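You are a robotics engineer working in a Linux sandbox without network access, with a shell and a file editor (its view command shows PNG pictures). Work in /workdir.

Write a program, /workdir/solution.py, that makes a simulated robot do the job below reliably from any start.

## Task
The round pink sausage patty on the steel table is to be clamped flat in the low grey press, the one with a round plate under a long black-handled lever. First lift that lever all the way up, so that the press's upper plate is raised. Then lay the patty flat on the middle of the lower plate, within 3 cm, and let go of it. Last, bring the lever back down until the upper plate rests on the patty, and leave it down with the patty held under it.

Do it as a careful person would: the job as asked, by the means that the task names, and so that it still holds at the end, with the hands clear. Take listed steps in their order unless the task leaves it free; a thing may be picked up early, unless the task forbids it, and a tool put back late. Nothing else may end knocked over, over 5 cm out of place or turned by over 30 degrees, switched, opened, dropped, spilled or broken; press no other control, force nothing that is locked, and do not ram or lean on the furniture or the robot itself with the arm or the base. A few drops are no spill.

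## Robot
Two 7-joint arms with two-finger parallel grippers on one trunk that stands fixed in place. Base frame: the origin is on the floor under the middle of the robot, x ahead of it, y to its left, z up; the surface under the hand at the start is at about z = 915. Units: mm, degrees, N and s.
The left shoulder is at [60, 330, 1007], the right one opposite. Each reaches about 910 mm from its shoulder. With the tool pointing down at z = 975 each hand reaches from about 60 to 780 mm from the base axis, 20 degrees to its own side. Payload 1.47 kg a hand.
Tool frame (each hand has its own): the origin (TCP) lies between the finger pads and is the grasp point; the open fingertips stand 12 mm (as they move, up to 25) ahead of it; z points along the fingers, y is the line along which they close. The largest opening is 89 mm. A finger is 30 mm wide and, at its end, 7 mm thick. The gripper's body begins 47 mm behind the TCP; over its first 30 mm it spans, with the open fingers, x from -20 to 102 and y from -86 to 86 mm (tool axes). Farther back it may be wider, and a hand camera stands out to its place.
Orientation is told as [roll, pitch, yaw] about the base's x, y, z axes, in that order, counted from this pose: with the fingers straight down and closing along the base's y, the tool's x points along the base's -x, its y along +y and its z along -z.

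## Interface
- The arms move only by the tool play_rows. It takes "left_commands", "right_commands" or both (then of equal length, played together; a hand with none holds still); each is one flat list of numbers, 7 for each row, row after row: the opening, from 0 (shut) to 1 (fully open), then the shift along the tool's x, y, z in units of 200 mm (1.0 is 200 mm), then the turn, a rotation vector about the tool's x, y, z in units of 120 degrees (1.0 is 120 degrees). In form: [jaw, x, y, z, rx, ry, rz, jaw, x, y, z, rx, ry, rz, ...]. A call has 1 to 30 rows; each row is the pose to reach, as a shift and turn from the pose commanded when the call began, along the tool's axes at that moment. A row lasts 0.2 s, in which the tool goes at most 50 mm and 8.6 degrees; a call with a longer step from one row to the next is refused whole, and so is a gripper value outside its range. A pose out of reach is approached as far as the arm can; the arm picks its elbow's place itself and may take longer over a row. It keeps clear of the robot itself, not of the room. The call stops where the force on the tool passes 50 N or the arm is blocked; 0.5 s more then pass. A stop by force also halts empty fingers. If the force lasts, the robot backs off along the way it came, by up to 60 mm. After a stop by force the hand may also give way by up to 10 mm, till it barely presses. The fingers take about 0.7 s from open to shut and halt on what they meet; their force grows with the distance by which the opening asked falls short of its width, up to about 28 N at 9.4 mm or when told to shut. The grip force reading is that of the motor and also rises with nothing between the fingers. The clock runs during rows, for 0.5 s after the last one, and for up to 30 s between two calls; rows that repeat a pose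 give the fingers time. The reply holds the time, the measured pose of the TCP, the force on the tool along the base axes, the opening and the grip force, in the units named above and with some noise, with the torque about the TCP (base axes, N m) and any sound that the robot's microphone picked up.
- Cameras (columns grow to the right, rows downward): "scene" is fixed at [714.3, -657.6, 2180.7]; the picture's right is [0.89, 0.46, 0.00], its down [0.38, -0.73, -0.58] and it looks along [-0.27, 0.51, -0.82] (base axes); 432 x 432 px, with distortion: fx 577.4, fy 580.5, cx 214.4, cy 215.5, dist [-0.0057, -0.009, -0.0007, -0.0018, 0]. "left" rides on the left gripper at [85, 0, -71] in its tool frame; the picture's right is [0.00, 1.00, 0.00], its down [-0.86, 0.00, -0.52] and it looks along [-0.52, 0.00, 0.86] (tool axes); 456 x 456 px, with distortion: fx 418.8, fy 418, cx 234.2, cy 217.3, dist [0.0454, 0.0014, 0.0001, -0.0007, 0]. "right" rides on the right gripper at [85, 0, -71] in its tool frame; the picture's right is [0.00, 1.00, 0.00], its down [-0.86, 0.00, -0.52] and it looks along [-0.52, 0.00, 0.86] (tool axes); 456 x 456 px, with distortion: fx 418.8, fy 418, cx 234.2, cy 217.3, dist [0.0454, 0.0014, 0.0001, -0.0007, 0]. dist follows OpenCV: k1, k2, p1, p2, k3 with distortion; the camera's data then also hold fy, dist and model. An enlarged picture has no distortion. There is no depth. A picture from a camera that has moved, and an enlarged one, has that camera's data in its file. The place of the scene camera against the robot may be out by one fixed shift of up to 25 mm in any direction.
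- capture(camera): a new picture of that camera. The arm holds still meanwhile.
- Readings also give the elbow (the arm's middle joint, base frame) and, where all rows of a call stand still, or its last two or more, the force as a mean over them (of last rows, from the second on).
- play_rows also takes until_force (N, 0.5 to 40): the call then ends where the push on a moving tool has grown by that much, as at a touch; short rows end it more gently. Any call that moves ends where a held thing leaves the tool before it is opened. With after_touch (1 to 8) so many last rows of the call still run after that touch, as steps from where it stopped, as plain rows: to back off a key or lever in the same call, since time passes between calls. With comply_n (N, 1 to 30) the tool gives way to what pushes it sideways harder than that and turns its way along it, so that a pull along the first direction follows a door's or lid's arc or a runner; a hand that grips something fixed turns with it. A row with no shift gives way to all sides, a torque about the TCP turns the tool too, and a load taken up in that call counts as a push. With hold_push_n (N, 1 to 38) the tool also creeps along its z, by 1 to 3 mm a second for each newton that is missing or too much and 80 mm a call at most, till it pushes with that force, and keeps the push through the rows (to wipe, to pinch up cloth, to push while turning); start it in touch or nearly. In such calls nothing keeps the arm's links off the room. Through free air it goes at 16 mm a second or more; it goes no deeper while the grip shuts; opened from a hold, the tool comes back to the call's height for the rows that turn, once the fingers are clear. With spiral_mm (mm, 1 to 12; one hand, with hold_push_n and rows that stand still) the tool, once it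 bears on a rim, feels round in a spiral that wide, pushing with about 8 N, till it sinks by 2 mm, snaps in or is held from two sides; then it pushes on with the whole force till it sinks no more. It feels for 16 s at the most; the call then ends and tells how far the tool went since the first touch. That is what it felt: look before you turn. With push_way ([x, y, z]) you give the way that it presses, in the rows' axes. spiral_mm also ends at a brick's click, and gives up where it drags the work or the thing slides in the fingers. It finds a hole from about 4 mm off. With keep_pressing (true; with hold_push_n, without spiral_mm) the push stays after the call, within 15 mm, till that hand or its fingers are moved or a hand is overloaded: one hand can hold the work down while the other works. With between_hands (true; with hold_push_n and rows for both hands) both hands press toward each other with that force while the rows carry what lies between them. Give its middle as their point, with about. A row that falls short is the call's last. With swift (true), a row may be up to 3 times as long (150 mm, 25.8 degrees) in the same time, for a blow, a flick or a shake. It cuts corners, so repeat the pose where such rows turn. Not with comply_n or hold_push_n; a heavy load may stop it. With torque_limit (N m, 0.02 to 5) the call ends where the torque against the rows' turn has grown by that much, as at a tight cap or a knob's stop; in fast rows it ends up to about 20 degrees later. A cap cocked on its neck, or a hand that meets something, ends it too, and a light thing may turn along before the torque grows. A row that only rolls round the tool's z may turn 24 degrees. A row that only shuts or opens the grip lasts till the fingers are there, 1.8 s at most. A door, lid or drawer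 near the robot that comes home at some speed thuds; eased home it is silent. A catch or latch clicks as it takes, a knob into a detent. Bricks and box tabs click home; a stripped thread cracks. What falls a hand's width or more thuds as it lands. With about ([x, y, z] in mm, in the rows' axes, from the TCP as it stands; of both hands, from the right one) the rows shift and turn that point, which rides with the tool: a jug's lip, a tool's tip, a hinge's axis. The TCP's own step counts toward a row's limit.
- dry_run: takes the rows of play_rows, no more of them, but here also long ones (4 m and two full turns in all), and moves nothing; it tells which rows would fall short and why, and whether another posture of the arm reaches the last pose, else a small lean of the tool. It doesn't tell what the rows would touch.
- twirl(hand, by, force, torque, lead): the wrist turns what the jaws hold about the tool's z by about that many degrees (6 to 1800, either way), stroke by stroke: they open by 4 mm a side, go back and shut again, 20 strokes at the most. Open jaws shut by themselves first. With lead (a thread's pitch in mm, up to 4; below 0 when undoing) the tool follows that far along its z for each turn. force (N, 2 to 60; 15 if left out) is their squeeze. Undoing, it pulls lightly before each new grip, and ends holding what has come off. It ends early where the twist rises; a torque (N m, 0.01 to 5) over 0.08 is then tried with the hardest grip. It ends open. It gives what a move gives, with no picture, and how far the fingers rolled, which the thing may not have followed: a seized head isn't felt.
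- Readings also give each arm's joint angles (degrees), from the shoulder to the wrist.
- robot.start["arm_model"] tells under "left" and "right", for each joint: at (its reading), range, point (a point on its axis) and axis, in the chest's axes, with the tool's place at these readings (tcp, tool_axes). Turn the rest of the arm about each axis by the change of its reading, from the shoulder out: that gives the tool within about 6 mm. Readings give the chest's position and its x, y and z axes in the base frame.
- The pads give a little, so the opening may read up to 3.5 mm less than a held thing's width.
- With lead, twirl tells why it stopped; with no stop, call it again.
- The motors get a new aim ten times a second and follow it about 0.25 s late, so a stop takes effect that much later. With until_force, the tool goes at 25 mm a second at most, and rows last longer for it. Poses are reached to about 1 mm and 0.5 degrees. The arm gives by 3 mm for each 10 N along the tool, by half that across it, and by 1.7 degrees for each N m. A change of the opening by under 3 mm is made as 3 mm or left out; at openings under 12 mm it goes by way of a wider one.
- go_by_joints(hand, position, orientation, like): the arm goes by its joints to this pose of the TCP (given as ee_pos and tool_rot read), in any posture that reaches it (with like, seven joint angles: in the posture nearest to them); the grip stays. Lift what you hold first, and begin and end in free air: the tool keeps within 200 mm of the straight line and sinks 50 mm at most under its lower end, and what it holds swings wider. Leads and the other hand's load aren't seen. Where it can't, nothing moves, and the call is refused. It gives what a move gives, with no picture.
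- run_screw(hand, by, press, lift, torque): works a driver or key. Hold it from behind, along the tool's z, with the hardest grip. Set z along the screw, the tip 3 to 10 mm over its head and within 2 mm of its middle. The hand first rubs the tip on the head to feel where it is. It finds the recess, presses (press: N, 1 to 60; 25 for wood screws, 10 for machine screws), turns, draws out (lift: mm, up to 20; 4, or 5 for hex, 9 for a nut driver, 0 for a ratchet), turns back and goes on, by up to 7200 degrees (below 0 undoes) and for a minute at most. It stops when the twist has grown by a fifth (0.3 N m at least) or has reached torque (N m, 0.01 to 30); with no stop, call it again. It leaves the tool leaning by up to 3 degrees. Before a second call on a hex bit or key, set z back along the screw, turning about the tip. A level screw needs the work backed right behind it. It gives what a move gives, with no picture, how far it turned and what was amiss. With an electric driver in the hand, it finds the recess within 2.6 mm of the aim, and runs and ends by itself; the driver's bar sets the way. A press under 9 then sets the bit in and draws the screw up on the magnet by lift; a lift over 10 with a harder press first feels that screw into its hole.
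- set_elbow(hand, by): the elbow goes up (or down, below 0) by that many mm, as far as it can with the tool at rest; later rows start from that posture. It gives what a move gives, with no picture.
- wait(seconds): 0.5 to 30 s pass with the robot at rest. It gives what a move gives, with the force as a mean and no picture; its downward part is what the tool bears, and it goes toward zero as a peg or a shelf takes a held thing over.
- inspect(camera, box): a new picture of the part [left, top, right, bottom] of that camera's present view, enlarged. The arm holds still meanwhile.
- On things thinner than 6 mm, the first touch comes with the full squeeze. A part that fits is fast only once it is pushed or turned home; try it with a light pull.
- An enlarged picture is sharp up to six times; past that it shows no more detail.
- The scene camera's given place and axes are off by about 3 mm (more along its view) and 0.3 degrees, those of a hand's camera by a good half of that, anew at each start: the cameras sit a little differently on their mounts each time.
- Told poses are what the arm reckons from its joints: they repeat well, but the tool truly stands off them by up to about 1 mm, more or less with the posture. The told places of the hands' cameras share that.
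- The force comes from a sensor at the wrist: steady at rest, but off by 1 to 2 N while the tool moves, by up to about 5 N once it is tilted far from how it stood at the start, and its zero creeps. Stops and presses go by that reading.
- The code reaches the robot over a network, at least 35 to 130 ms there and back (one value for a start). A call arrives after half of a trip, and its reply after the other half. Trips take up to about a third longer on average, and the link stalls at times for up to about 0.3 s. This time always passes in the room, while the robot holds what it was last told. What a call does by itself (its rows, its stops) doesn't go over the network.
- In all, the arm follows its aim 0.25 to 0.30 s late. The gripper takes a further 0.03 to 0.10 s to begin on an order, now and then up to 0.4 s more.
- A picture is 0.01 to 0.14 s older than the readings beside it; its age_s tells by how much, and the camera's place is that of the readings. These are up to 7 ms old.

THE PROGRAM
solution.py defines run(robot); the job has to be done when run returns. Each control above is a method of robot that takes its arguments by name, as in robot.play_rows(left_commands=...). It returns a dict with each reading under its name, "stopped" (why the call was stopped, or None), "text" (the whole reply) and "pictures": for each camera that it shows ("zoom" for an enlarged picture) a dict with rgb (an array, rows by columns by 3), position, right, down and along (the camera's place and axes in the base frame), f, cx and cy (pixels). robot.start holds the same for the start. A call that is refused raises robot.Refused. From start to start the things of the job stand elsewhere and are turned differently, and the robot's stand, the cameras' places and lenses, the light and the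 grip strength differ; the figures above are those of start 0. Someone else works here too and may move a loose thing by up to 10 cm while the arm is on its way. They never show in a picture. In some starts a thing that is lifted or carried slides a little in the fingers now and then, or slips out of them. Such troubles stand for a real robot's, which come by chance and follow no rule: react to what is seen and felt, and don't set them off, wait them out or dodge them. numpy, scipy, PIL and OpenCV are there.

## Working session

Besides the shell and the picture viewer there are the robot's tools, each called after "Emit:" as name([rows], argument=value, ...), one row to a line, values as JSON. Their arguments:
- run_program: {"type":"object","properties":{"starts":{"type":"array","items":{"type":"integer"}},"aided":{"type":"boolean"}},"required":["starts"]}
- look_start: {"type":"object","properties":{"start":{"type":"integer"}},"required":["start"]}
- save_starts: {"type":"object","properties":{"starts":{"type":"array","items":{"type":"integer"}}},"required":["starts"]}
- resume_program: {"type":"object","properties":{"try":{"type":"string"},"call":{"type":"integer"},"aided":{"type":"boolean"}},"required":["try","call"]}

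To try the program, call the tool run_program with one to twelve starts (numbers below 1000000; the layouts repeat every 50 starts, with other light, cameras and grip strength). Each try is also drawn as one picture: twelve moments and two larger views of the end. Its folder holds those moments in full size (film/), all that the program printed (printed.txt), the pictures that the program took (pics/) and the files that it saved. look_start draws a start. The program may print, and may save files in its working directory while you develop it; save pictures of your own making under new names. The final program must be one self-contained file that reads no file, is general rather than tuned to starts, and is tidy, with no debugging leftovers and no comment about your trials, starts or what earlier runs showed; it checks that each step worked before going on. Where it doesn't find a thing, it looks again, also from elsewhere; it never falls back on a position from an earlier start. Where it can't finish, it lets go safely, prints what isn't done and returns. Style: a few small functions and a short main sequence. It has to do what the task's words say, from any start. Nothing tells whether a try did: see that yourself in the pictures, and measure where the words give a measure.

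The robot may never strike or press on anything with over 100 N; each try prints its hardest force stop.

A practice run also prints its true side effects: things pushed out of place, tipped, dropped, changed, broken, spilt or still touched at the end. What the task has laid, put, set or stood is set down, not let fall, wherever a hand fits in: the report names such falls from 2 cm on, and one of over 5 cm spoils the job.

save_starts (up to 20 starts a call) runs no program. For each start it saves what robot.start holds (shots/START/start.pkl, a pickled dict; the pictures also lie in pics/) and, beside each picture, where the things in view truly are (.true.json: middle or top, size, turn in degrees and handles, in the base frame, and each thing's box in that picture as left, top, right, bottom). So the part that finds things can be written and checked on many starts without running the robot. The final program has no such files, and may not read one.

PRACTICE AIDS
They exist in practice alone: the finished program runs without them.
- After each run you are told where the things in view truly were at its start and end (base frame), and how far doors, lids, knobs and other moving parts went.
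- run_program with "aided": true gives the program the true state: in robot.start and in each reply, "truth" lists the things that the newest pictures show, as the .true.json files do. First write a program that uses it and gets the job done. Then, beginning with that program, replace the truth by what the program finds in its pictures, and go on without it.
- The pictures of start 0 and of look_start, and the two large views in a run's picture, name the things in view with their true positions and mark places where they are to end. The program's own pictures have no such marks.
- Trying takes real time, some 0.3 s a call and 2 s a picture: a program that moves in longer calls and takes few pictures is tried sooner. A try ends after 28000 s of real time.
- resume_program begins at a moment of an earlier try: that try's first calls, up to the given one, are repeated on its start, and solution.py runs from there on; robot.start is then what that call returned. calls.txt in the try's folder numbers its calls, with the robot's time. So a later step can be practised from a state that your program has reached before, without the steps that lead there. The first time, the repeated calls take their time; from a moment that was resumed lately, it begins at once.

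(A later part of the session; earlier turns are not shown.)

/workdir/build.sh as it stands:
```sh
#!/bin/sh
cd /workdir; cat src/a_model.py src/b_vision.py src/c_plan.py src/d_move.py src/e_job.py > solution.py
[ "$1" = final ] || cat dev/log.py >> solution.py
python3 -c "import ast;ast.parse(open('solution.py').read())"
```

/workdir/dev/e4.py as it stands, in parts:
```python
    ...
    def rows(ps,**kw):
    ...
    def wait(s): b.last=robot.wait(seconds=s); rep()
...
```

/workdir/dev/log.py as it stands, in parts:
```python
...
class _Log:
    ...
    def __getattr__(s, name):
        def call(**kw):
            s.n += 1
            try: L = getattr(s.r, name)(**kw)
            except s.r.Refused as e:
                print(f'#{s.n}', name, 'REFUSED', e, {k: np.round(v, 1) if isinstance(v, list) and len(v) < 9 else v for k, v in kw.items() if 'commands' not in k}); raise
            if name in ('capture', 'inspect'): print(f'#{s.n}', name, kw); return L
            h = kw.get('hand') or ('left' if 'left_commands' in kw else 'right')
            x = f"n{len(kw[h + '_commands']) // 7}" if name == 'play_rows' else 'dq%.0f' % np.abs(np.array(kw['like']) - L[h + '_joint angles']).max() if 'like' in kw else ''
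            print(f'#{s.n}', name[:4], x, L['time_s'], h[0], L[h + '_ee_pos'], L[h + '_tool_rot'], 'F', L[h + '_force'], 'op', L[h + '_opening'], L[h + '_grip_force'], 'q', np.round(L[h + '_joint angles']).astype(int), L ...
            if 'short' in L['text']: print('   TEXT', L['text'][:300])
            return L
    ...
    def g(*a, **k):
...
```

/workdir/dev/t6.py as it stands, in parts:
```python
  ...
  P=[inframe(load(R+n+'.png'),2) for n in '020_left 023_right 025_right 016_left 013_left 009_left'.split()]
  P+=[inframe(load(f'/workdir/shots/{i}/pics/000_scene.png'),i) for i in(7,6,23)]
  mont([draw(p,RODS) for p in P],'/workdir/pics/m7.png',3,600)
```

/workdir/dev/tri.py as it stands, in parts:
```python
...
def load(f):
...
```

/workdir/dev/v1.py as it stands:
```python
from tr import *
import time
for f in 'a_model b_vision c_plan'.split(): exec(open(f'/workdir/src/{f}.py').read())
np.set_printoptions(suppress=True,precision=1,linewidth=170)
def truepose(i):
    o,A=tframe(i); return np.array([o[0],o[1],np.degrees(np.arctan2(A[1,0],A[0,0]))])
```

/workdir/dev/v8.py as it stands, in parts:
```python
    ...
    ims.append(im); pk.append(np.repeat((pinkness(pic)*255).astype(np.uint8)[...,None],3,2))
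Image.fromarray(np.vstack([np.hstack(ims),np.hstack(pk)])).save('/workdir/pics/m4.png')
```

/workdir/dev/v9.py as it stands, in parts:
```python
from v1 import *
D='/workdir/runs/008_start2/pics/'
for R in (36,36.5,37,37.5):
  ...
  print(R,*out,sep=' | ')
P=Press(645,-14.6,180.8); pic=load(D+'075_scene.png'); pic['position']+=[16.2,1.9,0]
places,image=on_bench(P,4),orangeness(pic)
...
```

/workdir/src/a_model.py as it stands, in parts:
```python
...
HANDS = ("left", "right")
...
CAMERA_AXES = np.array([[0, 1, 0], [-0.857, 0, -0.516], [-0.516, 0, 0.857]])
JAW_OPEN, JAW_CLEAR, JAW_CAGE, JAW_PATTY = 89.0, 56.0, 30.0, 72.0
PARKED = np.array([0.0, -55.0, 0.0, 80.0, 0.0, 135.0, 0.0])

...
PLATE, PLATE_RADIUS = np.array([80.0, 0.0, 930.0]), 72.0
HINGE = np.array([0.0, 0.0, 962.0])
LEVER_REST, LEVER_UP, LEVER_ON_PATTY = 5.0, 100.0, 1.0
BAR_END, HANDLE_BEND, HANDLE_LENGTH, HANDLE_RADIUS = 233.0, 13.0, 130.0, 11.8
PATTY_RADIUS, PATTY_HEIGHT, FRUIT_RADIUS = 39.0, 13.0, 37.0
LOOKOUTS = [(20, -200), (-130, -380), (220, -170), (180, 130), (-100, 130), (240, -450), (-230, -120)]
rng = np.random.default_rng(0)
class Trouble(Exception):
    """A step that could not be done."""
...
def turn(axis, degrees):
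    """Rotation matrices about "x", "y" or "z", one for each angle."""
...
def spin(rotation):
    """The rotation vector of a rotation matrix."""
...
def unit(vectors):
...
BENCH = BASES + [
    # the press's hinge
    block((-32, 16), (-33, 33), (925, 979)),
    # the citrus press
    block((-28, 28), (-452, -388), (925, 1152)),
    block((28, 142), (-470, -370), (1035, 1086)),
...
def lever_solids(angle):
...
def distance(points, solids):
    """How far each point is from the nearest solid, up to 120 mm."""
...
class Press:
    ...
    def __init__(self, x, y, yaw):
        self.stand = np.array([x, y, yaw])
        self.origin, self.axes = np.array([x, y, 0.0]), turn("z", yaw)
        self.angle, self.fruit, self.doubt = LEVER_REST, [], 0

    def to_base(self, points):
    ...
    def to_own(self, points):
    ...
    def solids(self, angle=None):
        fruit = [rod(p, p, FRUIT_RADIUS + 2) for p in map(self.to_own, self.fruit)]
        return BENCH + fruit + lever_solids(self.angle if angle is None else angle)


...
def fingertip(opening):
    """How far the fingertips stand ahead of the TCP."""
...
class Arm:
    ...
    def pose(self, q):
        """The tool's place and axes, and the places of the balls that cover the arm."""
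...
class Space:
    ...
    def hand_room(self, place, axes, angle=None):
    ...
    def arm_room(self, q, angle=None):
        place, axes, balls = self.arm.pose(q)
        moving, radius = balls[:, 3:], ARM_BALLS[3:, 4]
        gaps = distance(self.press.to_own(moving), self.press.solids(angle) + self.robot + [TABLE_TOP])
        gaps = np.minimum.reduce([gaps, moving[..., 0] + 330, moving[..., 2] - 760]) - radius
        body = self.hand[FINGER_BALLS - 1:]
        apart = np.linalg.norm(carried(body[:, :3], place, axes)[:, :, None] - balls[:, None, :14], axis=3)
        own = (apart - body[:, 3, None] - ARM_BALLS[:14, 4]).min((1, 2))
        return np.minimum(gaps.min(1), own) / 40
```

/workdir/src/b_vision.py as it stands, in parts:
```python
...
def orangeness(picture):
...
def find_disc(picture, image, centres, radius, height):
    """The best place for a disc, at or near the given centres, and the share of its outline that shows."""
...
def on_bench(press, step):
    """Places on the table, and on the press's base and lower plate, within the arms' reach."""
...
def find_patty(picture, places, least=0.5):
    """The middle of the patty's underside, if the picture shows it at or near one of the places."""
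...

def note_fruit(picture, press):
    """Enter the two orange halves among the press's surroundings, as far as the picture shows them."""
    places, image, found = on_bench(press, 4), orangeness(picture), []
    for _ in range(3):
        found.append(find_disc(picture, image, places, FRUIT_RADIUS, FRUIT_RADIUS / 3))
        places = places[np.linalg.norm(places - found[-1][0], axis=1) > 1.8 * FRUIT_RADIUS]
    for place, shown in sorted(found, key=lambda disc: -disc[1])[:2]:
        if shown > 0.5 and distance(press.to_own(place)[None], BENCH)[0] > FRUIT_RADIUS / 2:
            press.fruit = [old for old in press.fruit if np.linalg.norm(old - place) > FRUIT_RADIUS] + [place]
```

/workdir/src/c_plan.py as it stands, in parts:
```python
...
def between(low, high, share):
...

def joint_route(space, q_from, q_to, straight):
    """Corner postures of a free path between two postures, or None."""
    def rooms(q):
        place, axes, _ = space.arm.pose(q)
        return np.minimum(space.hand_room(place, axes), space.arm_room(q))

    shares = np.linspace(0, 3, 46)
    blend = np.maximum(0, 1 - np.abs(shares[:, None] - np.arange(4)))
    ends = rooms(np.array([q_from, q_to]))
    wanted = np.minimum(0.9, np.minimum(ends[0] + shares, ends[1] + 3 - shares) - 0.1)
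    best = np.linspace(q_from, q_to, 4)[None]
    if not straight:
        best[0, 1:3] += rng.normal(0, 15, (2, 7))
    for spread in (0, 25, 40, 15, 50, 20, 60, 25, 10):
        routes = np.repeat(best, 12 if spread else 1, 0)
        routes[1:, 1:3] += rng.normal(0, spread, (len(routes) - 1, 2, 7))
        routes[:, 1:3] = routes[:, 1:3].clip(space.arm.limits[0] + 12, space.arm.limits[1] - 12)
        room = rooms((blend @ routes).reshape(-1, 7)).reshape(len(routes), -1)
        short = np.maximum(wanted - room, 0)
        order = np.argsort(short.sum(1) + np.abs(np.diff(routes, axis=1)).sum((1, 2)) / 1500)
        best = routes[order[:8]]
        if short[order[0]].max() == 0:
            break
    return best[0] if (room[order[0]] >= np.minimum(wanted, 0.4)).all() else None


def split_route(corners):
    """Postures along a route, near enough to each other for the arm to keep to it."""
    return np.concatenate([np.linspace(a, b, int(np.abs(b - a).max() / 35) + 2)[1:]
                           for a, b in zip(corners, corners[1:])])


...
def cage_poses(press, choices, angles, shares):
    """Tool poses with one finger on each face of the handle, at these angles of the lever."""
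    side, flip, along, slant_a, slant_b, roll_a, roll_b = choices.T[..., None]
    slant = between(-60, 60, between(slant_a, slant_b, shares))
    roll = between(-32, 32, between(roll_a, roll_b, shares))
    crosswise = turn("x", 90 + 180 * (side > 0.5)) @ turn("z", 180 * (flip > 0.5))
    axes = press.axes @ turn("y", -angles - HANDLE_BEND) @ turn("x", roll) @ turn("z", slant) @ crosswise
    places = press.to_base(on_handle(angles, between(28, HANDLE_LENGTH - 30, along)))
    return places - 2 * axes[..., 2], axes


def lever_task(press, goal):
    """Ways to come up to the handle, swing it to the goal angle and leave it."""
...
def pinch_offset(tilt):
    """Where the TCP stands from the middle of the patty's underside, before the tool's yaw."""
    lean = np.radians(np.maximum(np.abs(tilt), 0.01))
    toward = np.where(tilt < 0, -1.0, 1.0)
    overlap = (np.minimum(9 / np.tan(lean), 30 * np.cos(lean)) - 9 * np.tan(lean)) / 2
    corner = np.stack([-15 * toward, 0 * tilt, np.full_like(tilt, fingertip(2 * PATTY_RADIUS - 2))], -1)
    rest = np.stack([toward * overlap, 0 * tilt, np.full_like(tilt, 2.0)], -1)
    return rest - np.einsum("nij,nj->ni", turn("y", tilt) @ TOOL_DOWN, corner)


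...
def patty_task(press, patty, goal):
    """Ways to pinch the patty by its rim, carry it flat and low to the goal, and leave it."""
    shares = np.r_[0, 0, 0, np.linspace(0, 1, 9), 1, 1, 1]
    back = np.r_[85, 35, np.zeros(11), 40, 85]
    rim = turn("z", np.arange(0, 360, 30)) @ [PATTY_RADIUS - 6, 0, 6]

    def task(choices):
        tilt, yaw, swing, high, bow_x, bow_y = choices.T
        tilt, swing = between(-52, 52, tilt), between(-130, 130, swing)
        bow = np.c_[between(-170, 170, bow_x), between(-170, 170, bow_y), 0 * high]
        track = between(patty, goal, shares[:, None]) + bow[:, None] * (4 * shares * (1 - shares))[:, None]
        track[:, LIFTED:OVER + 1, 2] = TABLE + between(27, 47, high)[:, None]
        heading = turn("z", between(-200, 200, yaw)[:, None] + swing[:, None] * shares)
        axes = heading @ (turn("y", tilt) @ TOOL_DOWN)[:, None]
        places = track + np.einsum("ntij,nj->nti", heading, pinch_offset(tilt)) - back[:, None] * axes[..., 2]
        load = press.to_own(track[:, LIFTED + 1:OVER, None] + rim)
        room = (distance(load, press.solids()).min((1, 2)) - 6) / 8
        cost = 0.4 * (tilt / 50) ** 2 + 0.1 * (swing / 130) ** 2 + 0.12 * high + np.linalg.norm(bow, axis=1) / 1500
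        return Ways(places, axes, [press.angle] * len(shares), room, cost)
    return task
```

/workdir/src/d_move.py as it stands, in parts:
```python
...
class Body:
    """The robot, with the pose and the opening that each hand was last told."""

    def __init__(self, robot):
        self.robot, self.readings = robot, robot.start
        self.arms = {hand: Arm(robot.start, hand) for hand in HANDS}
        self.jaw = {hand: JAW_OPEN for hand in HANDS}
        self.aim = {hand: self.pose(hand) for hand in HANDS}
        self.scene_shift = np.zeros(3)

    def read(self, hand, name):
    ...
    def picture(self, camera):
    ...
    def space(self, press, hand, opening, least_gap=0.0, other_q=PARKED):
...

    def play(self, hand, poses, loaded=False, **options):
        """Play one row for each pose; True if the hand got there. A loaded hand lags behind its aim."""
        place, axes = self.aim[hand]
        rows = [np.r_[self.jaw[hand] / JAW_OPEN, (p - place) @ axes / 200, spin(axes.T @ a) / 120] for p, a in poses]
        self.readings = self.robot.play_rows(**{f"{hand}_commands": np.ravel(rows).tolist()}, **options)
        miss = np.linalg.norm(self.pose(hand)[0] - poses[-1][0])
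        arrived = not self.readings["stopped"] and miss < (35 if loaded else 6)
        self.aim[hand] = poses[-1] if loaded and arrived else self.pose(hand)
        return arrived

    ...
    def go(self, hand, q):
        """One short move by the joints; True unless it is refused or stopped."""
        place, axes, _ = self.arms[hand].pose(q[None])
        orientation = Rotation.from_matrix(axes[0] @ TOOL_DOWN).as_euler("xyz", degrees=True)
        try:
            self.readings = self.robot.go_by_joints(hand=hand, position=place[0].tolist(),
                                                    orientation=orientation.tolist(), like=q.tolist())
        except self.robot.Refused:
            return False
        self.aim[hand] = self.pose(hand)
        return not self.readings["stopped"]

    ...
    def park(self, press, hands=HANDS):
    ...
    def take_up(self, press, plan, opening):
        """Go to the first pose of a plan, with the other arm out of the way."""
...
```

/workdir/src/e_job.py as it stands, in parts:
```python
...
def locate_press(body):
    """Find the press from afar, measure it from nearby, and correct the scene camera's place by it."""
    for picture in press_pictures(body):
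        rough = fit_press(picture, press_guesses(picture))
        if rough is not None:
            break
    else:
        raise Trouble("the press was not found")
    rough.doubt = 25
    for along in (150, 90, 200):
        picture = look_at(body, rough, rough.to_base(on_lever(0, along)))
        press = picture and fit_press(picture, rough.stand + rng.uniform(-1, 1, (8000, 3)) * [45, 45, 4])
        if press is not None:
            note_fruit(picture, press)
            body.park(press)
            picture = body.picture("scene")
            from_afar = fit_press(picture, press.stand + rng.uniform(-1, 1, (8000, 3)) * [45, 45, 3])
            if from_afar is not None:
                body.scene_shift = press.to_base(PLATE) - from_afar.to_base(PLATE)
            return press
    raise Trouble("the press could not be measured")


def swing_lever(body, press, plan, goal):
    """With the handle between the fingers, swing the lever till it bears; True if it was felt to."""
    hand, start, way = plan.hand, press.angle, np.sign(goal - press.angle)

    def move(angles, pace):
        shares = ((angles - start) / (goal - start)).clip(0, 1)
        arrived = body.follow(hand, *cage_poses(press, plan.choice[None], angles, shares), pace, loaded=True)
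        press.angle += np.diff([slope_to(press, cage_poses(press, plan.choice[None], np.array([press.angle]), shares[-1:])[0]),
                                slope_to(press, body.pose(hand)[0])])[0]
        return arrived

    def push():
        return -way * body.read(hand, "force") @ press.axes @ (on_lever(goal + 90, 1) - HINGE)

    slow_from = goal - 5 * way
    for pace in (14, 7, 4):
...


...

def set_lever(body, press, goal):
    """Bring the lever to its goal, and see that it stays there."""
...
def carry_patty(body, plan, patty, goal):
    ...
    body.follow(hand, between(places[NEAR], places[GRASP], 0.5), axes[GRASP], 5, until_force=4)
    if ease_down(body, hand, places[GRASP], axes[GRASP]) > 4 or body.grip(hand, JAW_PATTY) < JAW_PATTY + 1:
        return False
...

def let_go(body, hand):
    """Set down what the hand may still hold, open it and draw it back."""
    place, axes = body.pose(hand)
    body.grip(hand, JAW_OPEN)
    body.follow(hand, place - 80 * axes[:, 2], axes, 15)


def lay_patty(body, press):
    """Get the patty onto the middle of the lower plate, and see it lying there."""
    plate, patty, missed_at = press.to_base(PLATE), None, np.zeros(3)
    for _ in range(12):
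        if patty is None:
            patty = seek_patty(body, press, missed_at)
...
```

```bash
cd /workdir/dev; cat > v10.py <<'E'
from v1 import *
D='/workdir/runs/008_start2/pics/'; rows=[]
for f in ('000_scene','075_scene'):
    pic=load(D+f+'.png'); rows.append(np.hstack([pic['rgb'],*[np.repeat((g(pic)*255).astype(np.uint8)[...,None],3,2) for g in (orangeness,pinkness)]])[130:350])
Image.fromarray(cv2.resize(np.vstack(rows),None,fx=1.5,fy=1.5)).save('/workdir/pics/m4.png')
E
python3 v10.py
```

```text
(no output)
```

View /workdir/pics/m4.png

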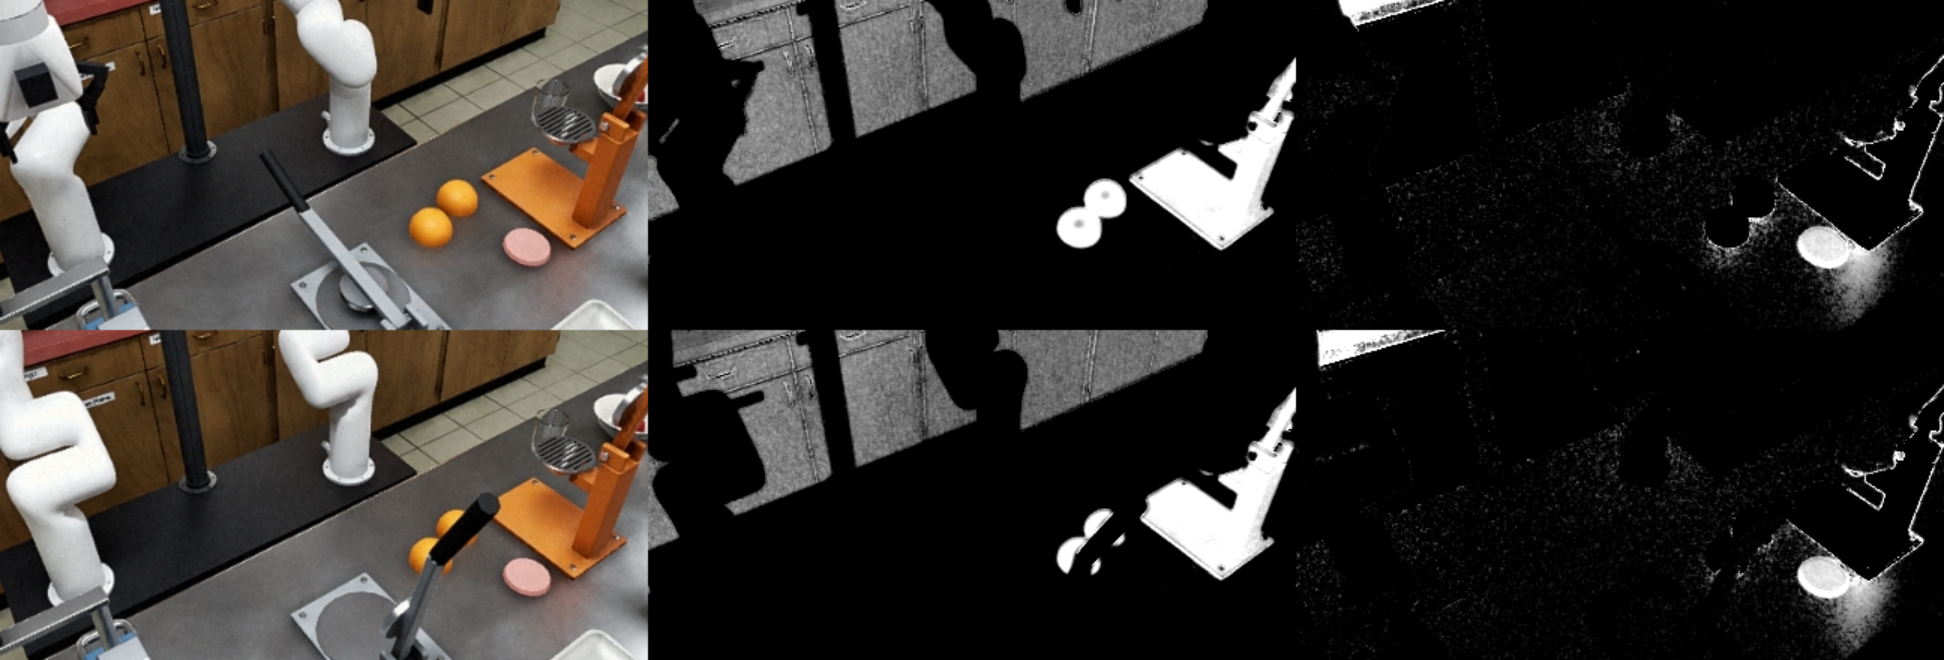

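```bash
cd /workdir; python3 - <<'E'
def sub(f,*pairs):
    s=open(f).read()
    for a,b in pairs:
        assert a in s,(f,a); s=s.replace(a,b)
    open(f,'w').write(s)
sub('src/a_model.py',("FRUIT_RADIUS = 39.0, 13.0, 37.0","FRUIT_RADIUS = 36.5, 13.0, 37.0"),
 ("89.0, 56.0, 30.0, 72.0\n","89.0, 56.0, 30.0, 71.5\nPAD_MIDDLE = 6.0\n"),
 ("self.angle, self.fruit, self.doubt = LEVER_REST, [], 0","self.angle, self.fruit, self.patty, self.doubt = LEVER_REST, [], None, 0"),
 ("        return BENCH + fruit + lever_solids(self.angle if angle is None else angle)",
  """        patty = [] if self.patty is None else [(*self.to_own(self.patty), *[PATTY_RADIUS] * 2, PATTY_HEIGHT, 0, 0)]
        return BENCH + fruit + patty + lever_solids(self.angle if angle is None else angle)"""),
 ("""        gaps = np.minimum.reduce([gaps, moving[..., 0] + 330, moving[..., 2] - 760]) - radius
""","""        x, y, z = np.moveaxis(moving, -1, 0)
        gaps = np.minimum.reduce([gaps, x + 330, 780 - np.abs(y), z - 760]) - radius
"""))
sub('src/c_plan.py',("return places - 2 * axes[..., 2], axes","return places - PAD_MIDDLE * axes[..., 2], axes"),
 ("fingertip(2 * PATTY_RADIUS - 2)","fingertip(2 * PATTY_RADIUS)"),("[PATTY_RADIUS - 6, 0, 6]","[PATTY_RADIUS - 5, 0, 6]"))
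s=open('src/c_plan.py').read()
a=s.index('def joint_route'); b=s.index('def split_route')
s=s[:a]+'''def joint_route(space, q_from, q_to, straight):
    """Corner postures of a short and free path between two postures, or None."""
    def rooms(q):
        place, axes, _ = space.arm.pose(q)
        return np.minimum(space.hand_room(place, axes), space.arm_room(q)), place

    shares = np.linspace(0, 3, 46)
    blend = np.maximum(0, 1 - np.abs(shares[:, None] - np.arange(4)))
    ends = rooms(np.array([q_from, q_to]))[0]
    wanted = np.minimum(1.3, np.minimum(ends[0] + 1.5 * shares, ends[1] + 1.5 * (3 - shares)) - 0.15)
    best = np.linspace(q_from, q_to, 4)[None]
    if not straight:
        best[0, 1:3] += rng.normal(0, 15, (2, 7))
    for spread in (0, 15, 35, 20, 50, 25, 15, 35, 10, 15, 6, 10, 4):
        routes = np.tile(best, (12 if spread else 1, 1, 1))
        routes[len(best):, 1:3] += rng.normal(0, spread, (len(routes) - len(best), 2, 7))
        routes[:, 1:3] = routes[:, 1:3].clip(space.arm.limits[0] + 12, space.arm.limits[1] - 12)
        room, place = rooms((blend @ routes).reshape(-1, 7))
        room, place = room.reshape(len(routes), -1), place.reshape(len(routes), -1, 3)
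        short = np.maximum(wanted - room, 0)
        length = np.linalg.norm(np.diff(place, axis=1), axis=2).sum(1) + np.abs(np.diff(routes, axis=1)).sum((1, 2))
        order = np.argsort((short + 4 * short ** 2).sum(1) + length / 1000)
        best = routes[order[:8]]
        if not spread and not short.any():
            break
    return best[0] if (room[order[0]] >= np.minimum(wanted, 0.5) - 0.1).all() else None


'''+s[b:]
open('src/c_plan.py','w').write(s)

s=open('src/b_vision.py').read()
a=s.index('def note_fruit')
s=s[:a]+'''def note_fruit(picture, press):
    """Enter the orange halves among the press's surroundings, as far as the picture shows them."""
    places, image = on_bench(press, 4), orangeness(picture)
    for _ in range(3):
        place, shown = find_disc(picture, image, places, FRUIT_RADIUS, FRUIT_RADIUS / 3)
        places = places[np.linalg.norm(places - place, axis=1) > 1.8 * FRUIT_RADIUS]
        sight = place + np.arange(5, 700, 10)[:, None] * unit(picture["position"] - place)
        if shown > 0.5 and distance(press.to_own(sight), BENCH).min() > 4:
            press.fruit = [old for old in press.fruit if np.linalg.norm(old - place) > FRUIT_RADIUS] + [place]
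'''
open('src/b_vision.py','w').write(s)

s=open('src/d_move.py').read()
a=s.index('    def play('); b=s.index('    def go(')
s=s[:a]+'''    def play(self, hand, poses, **options):
        """Play one row for each pose, counted from where the hand is measured; True unless stopped."""
        place, axes = self.pose(hand)
        rows = [np.r_[self.jaw[hand] / JAW_OPEN, (p - place) @ axes / 200, spin(axes.T @ a) / 120] for p, a in poses]
        self.readings = self.robot.play_rows(**{f"{hand}_commands": np.ravel(rows).tolist()}, **options)
        return not self.readings["stopped"]

    def follow(self, hand, places, axes, pace, **options):
        """Move through the poses, by at most pace mm a row; True unless stopped."""
        poses = [self.pose(hand)]
        for place, turned in zip(np.reshape(places, (-1, 3)), np.reshape(axes, (-1, 3, 3))):
            start, start_axes = poses[-1]
            twist = spin(start_axes.T @ turned)
            count = int(max(np.linalg.norm(place - start) / pace, np.linalg.norm(twist) / min(pace / 3, 6))) + 1
            poses += [(between(start, place, share),
                       start_axes @ Rotation.from_rotvec(twist * share, degrees=True).as_matrix())
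                      for share in np.arange(1, count + 1) / count]
        return all(self.play(hand, poses[k:k + 30], **options) for k in range(1, len(poses), 30))

    def draw_back(self, hand):
        """Leave a place the way the fingers point from."""
        place, axes = self.pose(hand)
        return self.follow(hand, place - 85 * axes[:, 2], axes, 15, until_force=15)

    def grip(self, hand, opening):
        """Move the fingers and tell the opening at which they halt."""
        if opening != self.jaw[hand]:
            self.jaw[hand] = opening
            self.play(hand, [self.pose(hand)] * 3)
        return self.read(hand, "opening")

'''+s[b:]
s=s.replace("        self.aim = {hand: self.pose(hand) for hand in HANDS}\n","").replace("        self.aim[hand] = self.pose(hand)\n","").replace("with the pose and the opening that each hand was last told","with its latest readings and the opening that each hand was last told")
open('src/d_move.py','w').write(s)

s=open('src/e_job.py').read()
a=s.index('def swing_lever'); b=s.index('def set_lever')
s=s[:a]+'''def held_angle(body, press, hand, way):
    """The lever's angle, from the pose of the hand whose trailing finger pushes the handle."""
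    place, axes = body.pose(hand)
    u, _, z = press.to_own(place + PAD_MIDDLE * axes[:, 2]) - HINGE
    radius, slack = np.hypot(u, z), body.read(hand, "opening") / 2 - HANDLE_RADIUS
    lead = (radius - BAR_END) * np.sin(np.radians(HANDLE_BEND)) + way * slack
    return np.degrees(np.arctan2(z, u) - lead / radius)


def feel_end(body, press, hand, way):
    """Push the lever on by half degrees; True once the force rises above that of the hinge's friction."""
    hinge, step = press.to_base(HINGE), press.axes @ turn("y", -0.5 * way) @ press.axes.T
    forces = [body.read(hand, "force")]
    for _ in range(22):
        place, axes = body.pose(hand)
        moved = body.follow(hand, hinge + step @ (place - hinge), step @ axes, 10)
        press.angle = held_angle(body, press, hand, way)
        forces.append(body.read(hand, "force"))
        rise = np.median(forces[:3], 0) - forces[-1]
        if not moved or (np.linalg.norm(rise) > 6.5 and rise @ unit(step @ (place - hinge) + hinge - place) > 3):
            return True
    return False


def swing_lever(body, press, plan, goal):
    """With a finger on each face of the handle, swing the lever till it bears; True if it was felt to."""
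    hand, start, way = plan.hand, press.angle, np.sign(goal - press.angle)

    def move(angles):
        shares = ((angles - start) / (goal - start)).clip(0, 1)
        return body.follow(hand, *cage_poses(press, plan.choice[None], angles, shares), 14)

    body.grip(hand, JAW_CAGE)
    stops = 0
    for stretch in [5] + [9] * 20:
        left = way * (goal - press.angle)
        if left < 5 or stops > 1:
            break
        stops += not move(press.angle + way * np.linspace(0, min(left - 3, stretch), 5)[1:])
        press.angle = held_angle(body, press, hand, way)
    bears = left < 5 and feel_end(body, press, hand, way)
    body.grip(hand, JAW_CLEAR)
    move(np.array([press.angle]))
    return bears


def work_lever(body, press, goal):
    """Take the handle between the fingers, swing the lever till it bears, and let go; True if it did."""
    plan = body.plan(press, lever_task(press, goal), 7, JAW_CLEAR)
    if plan is None:
        raise Trouble("no hand can reach the lever")
    hand = plan.hand
    body.take_up(press, plan, JAW_CLEAR)
    bears = (body.follow(hand, plan.places[1:3], plan.axes[1:3], 20, until_force=8)
             and body.grip(hand, HANDLE_RADIUS) > 1.5 * HANDLE_RADIUS
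             and swing_lever(body, press, plan, goal))
    body.grip(hand, JAW_CLEAR)
    body.draw_back(hand)
    body.park(press)
    return bears and abs(press.angle - goal) < 4


'''+s[b:]
s=s.replace('''                body.scene_shift = press.to_base(PLATE) - from_afar.to_base(PLATE)
''','''                body.scene_shift = press.to_base(PLATE) - from_afar.to_base(PLATE)
            picture["position"] += body.scene_shift
            note_fruit(picture, press)
            press.patty = find_patty(picture, on_bench(press, 4))
''')
a=s.index('def let_go'); b=s.index('def lay_patty')
s=s[:a]+s[b:]
s=s.replace("        let_go(body, hand)\n","        body.grip(hand, JAW_OPEN)\n        body.draw_back(hand)\n")
s=s.replace("    plate, patty, missed_at = press.to_base(PLATE), None, np.zeros(3)\n","    plate, patty, missed_at = press.to_base(PLATE), None, np.zeros(3)\n    press.patty = None\n")
s=s.replace("< JAW_PATTY + 1:","< JAW_PATTY + 0.7:")
open('src/e_job.py','w').write(s)
s=open('dev/log.py').read()
s=s.replace("L['stopped'] or '')","(L['stopped'] or '')[:110], *[f\"LEVER {t['now']}\" for t in L.get('truth', []) if t['name'] == 'tortilla press lever'])")
s=s.replace("if name in ('capture', 'inspect'): print(f'#{s.n}', name, kw); return L","if name in ('capture', 'inspect'): print(f'#{s.n}', name, kw, *[(t['name'][-6:], t.get('now'), t['centre']) for t in L.get('truth', []) if t['name'] in ('tortilla press lever', 'sausage patty')]); return L")
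open('dev/log.py','w').write(s)
E
./build.sh; cat >> solution.py <<'E'
_db = Body.draw_back
def _draw(self, hand):
    self.robot.capture(camera="scene"); v = _db(self, hand); self.robot.capture(camera="scene"); return v
Body.draw_back = _draw
_run2 = run
def run(robot):
    _run2(robot)
    for k in range(3):
        robot.wait(seconds=10); print([t for t in robot.capture(camera="scene")['truth'] if t['name'] in ('tortilla press lever', 'sausage patty')])
E
```

```text
(no output)
```

Emit:
run_program(starts=[2], aided=true)

```text
start 2: the program ran to its end; ended at 246 s after 152 calls; force stops 0; side effects: none; picture: runs/009_start2/film.png
truly, at the start (base frame, mm): tortilla press lever middle [481.0, -15.0, 978.0], turned to 95.0 degrees (shut 0.0, open 102.0); sausage patty middle [631.0, 275.0, 921.0], turned -134.0 degrees; tortilla press plate top [565.0, -14.0, 930.0], turned -89.0 degrees; can opener crank middle [602.0, -407.0, 1274.0], turned to 0.0 degrees (shut 0.0, open 360.0); can opener head middle [605.0, -353.0, 1147.0], slid to 0.0 (shut 0.0, open 85.0); orange half middle [484.0, 258.0, 933.0], turned -89.0 degrees; citrus press lever middle [668.0, 408.0, 1294.0], turned to -0.0 degrees (shut 0.0, open 110.0); juice glass middle [415.0, 574.0, 958.0], turned -89.0 degrees; orange half middle [510.0, 172.0, 933.0], turned -89.0 degrees
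truly, at the end (base frame, mm): tortilla press lever middle [480.0, -15.0, 966.0], turned to 99.3 degrees (shut 0.0, open 102.0); sausage patty middle [567.0, -15.0, 936.0], turned -159.0 degrees; tortilla press plate top [565.0, -14.0, 930.0], turned -89.0 degrees
truly, parts that move: tortilla press lever turns from 0 (shut) to 102 (open) degrees: 95 at the start, -0 to 100.2 on the way, 99.3 at the end; can opener crank turns from 0 (shut) to 360 (open) degrees: 0 at the start, 0 to 0 on the way, 0 at the end; can opener head slides from 0 (shut) to 85 (open) mm: 0 at the start, 0 to 0 on the way, 0 at the end; citrus press lever turns from 0 (shut) to 110 (open) degrees: -0 at the start, -0 to -0 on the way, -0 at the end; rolling pin drawer slides from 0 (shut) to 338 (open) mm: 0 at the start, 0 to 0 on the way, 0 at the end; scoop drawer slides from 0 (shut) to 338 (open) mm: 0 at the start, 0 to 0 on the way, 0 at the end
op 58.0 6.3 q [ 18 -15   8 154  93  68 -31]  LEVER 99.3
#138 capture {'camera': 'scene'} (' lever', 99.3, [480.0, -15.0, 966.0]) (' patty', None, [567.0, -15.0, 936.0])
#139 play n6 205.9 l [314.8, -4.8, 975.7] [72.1, -15.1, 176.6] F [1.2, 0.7, 2.6] op 56.0 2.0 q [ 17 -16   8 154  91  68 -30] stopped in row 2 (left hand): the force on the tool changed by as much as was asked; the commanded pose now li LEVER 99.3
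#140 capture {'camera': 'scene'} (' lever', 99.3, [480.0, -15.0, 965.0]) (' patty', None, [567.0, -15.0, 936.0])
#141 go_b dq0 208.9 l [313.4, 79.3, 1055.6] [84.0, -16.4, 173.2] F [-0.2, 0.3, 0.1] op 55.5 0.1 q [  9 -26  -7 156  80  89 -24]  LEVER 99.3
#142 go_b dq1 210.1 l [260.9, 162.3, 1124.4] [95.2, -15.5, 167.4] F [0.0, 0.4, 0.0] op 55.5 0.0 q [  1 -36 -22 159  68 109 -18]  LEVER 99.3
#143 go_b dq33 211.6 l [173.7, 251.1, 1227.4] [44.0, 20.3, 164.7] F [0.0, 0.4, 0.1] op 55.5 0.2 q [-27 -58 -11 126  42 128 -33]  LEVER 99.3
#144 go_b dq1 213.0 l [137.9, 298.9, 1286.8] [18.5, 17.1, 168.4] F [-0.1, 0.4, 0.1] op 55.5 0.0 q [  3 -61  -9 105  17 122  -6]  LEVER 99.3
#145 go_b dq0 214.3 l [80.0, 330.1, 1355.7] [-0.1, 20.0, 179.9] F [0.0, 0.2, -0.1] op 55.5 0.1 q [  0 -55   0  80   0 135   0]  LEVER 99.3
>> work_lever True angle -0.2 [6.1s]
#146 capture {'camera': 'scene'} (' lever', 99.3, [480.0, -15.0, 966.0]) (' patty', None, [567.0, -15.0, 936.0])
>> lever_angle 1.0  [0.0s]
[{'name': 'tortilla press lever', 'centre': [480.0, -15.0, 966.0], 'handles': [[335.0, -18.0, 984.0]], 'moves': 'turns', 'axis': [0.02, -1.0, 0.0], 'pivot': [645.0, -13.0, 962.0], 'now': 99.3, 'shut_open': [0.0, 102.0]}, {'name': 'sausage patty', 'centre': [567.0, -15.0, 936.0], 'size': [78.0, 78.0, 13.0], 'yaw': -159.0, 'tilt': 0, 'foot_top_z': [930.0, 943.0]}]
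[{'name': 'tortilla press lever', 'centre': [480.0, -15.0, 966.0], 'handles': [[335.0, -18.0, 984.0]], 'moves': 'turns', 'axis': [0.02, -1.0, 0.0], 'pivot': [645.0, -13.0, 962.0], 'now': 99.3, 'shut_open': [0.0, 102.0]}, {'name': 'sausage patty', 'centre': [567.0, -15.0, 936.0], 'size': [78.0, 78.0, 13.0], 'yaw': -159.0, 'tilt': 0, 'foot_top_z': [930.0, 943.0]}]
[{'name': 'tortilla press lever', 'centre': [480.0, -15.0, 966.0], 'handles': [[335.0, -18.0, 984.0]], 'moves': 'turns', 'axis': [0.02, -1.0, 0.0], 'pivot': [645.0, -13.0, 962.0], 'now': 99.3, 'shut_open': [0.0, 102.0]}, {'name': 'sausage patty', 'centre': [567.0, -15.0, 936.0], 'size': [78.0, 78.0, 13.0], 'yaw': -159.0, 'tilt': 0, 'foot_top_z': [930.0, 943.0]}]
```

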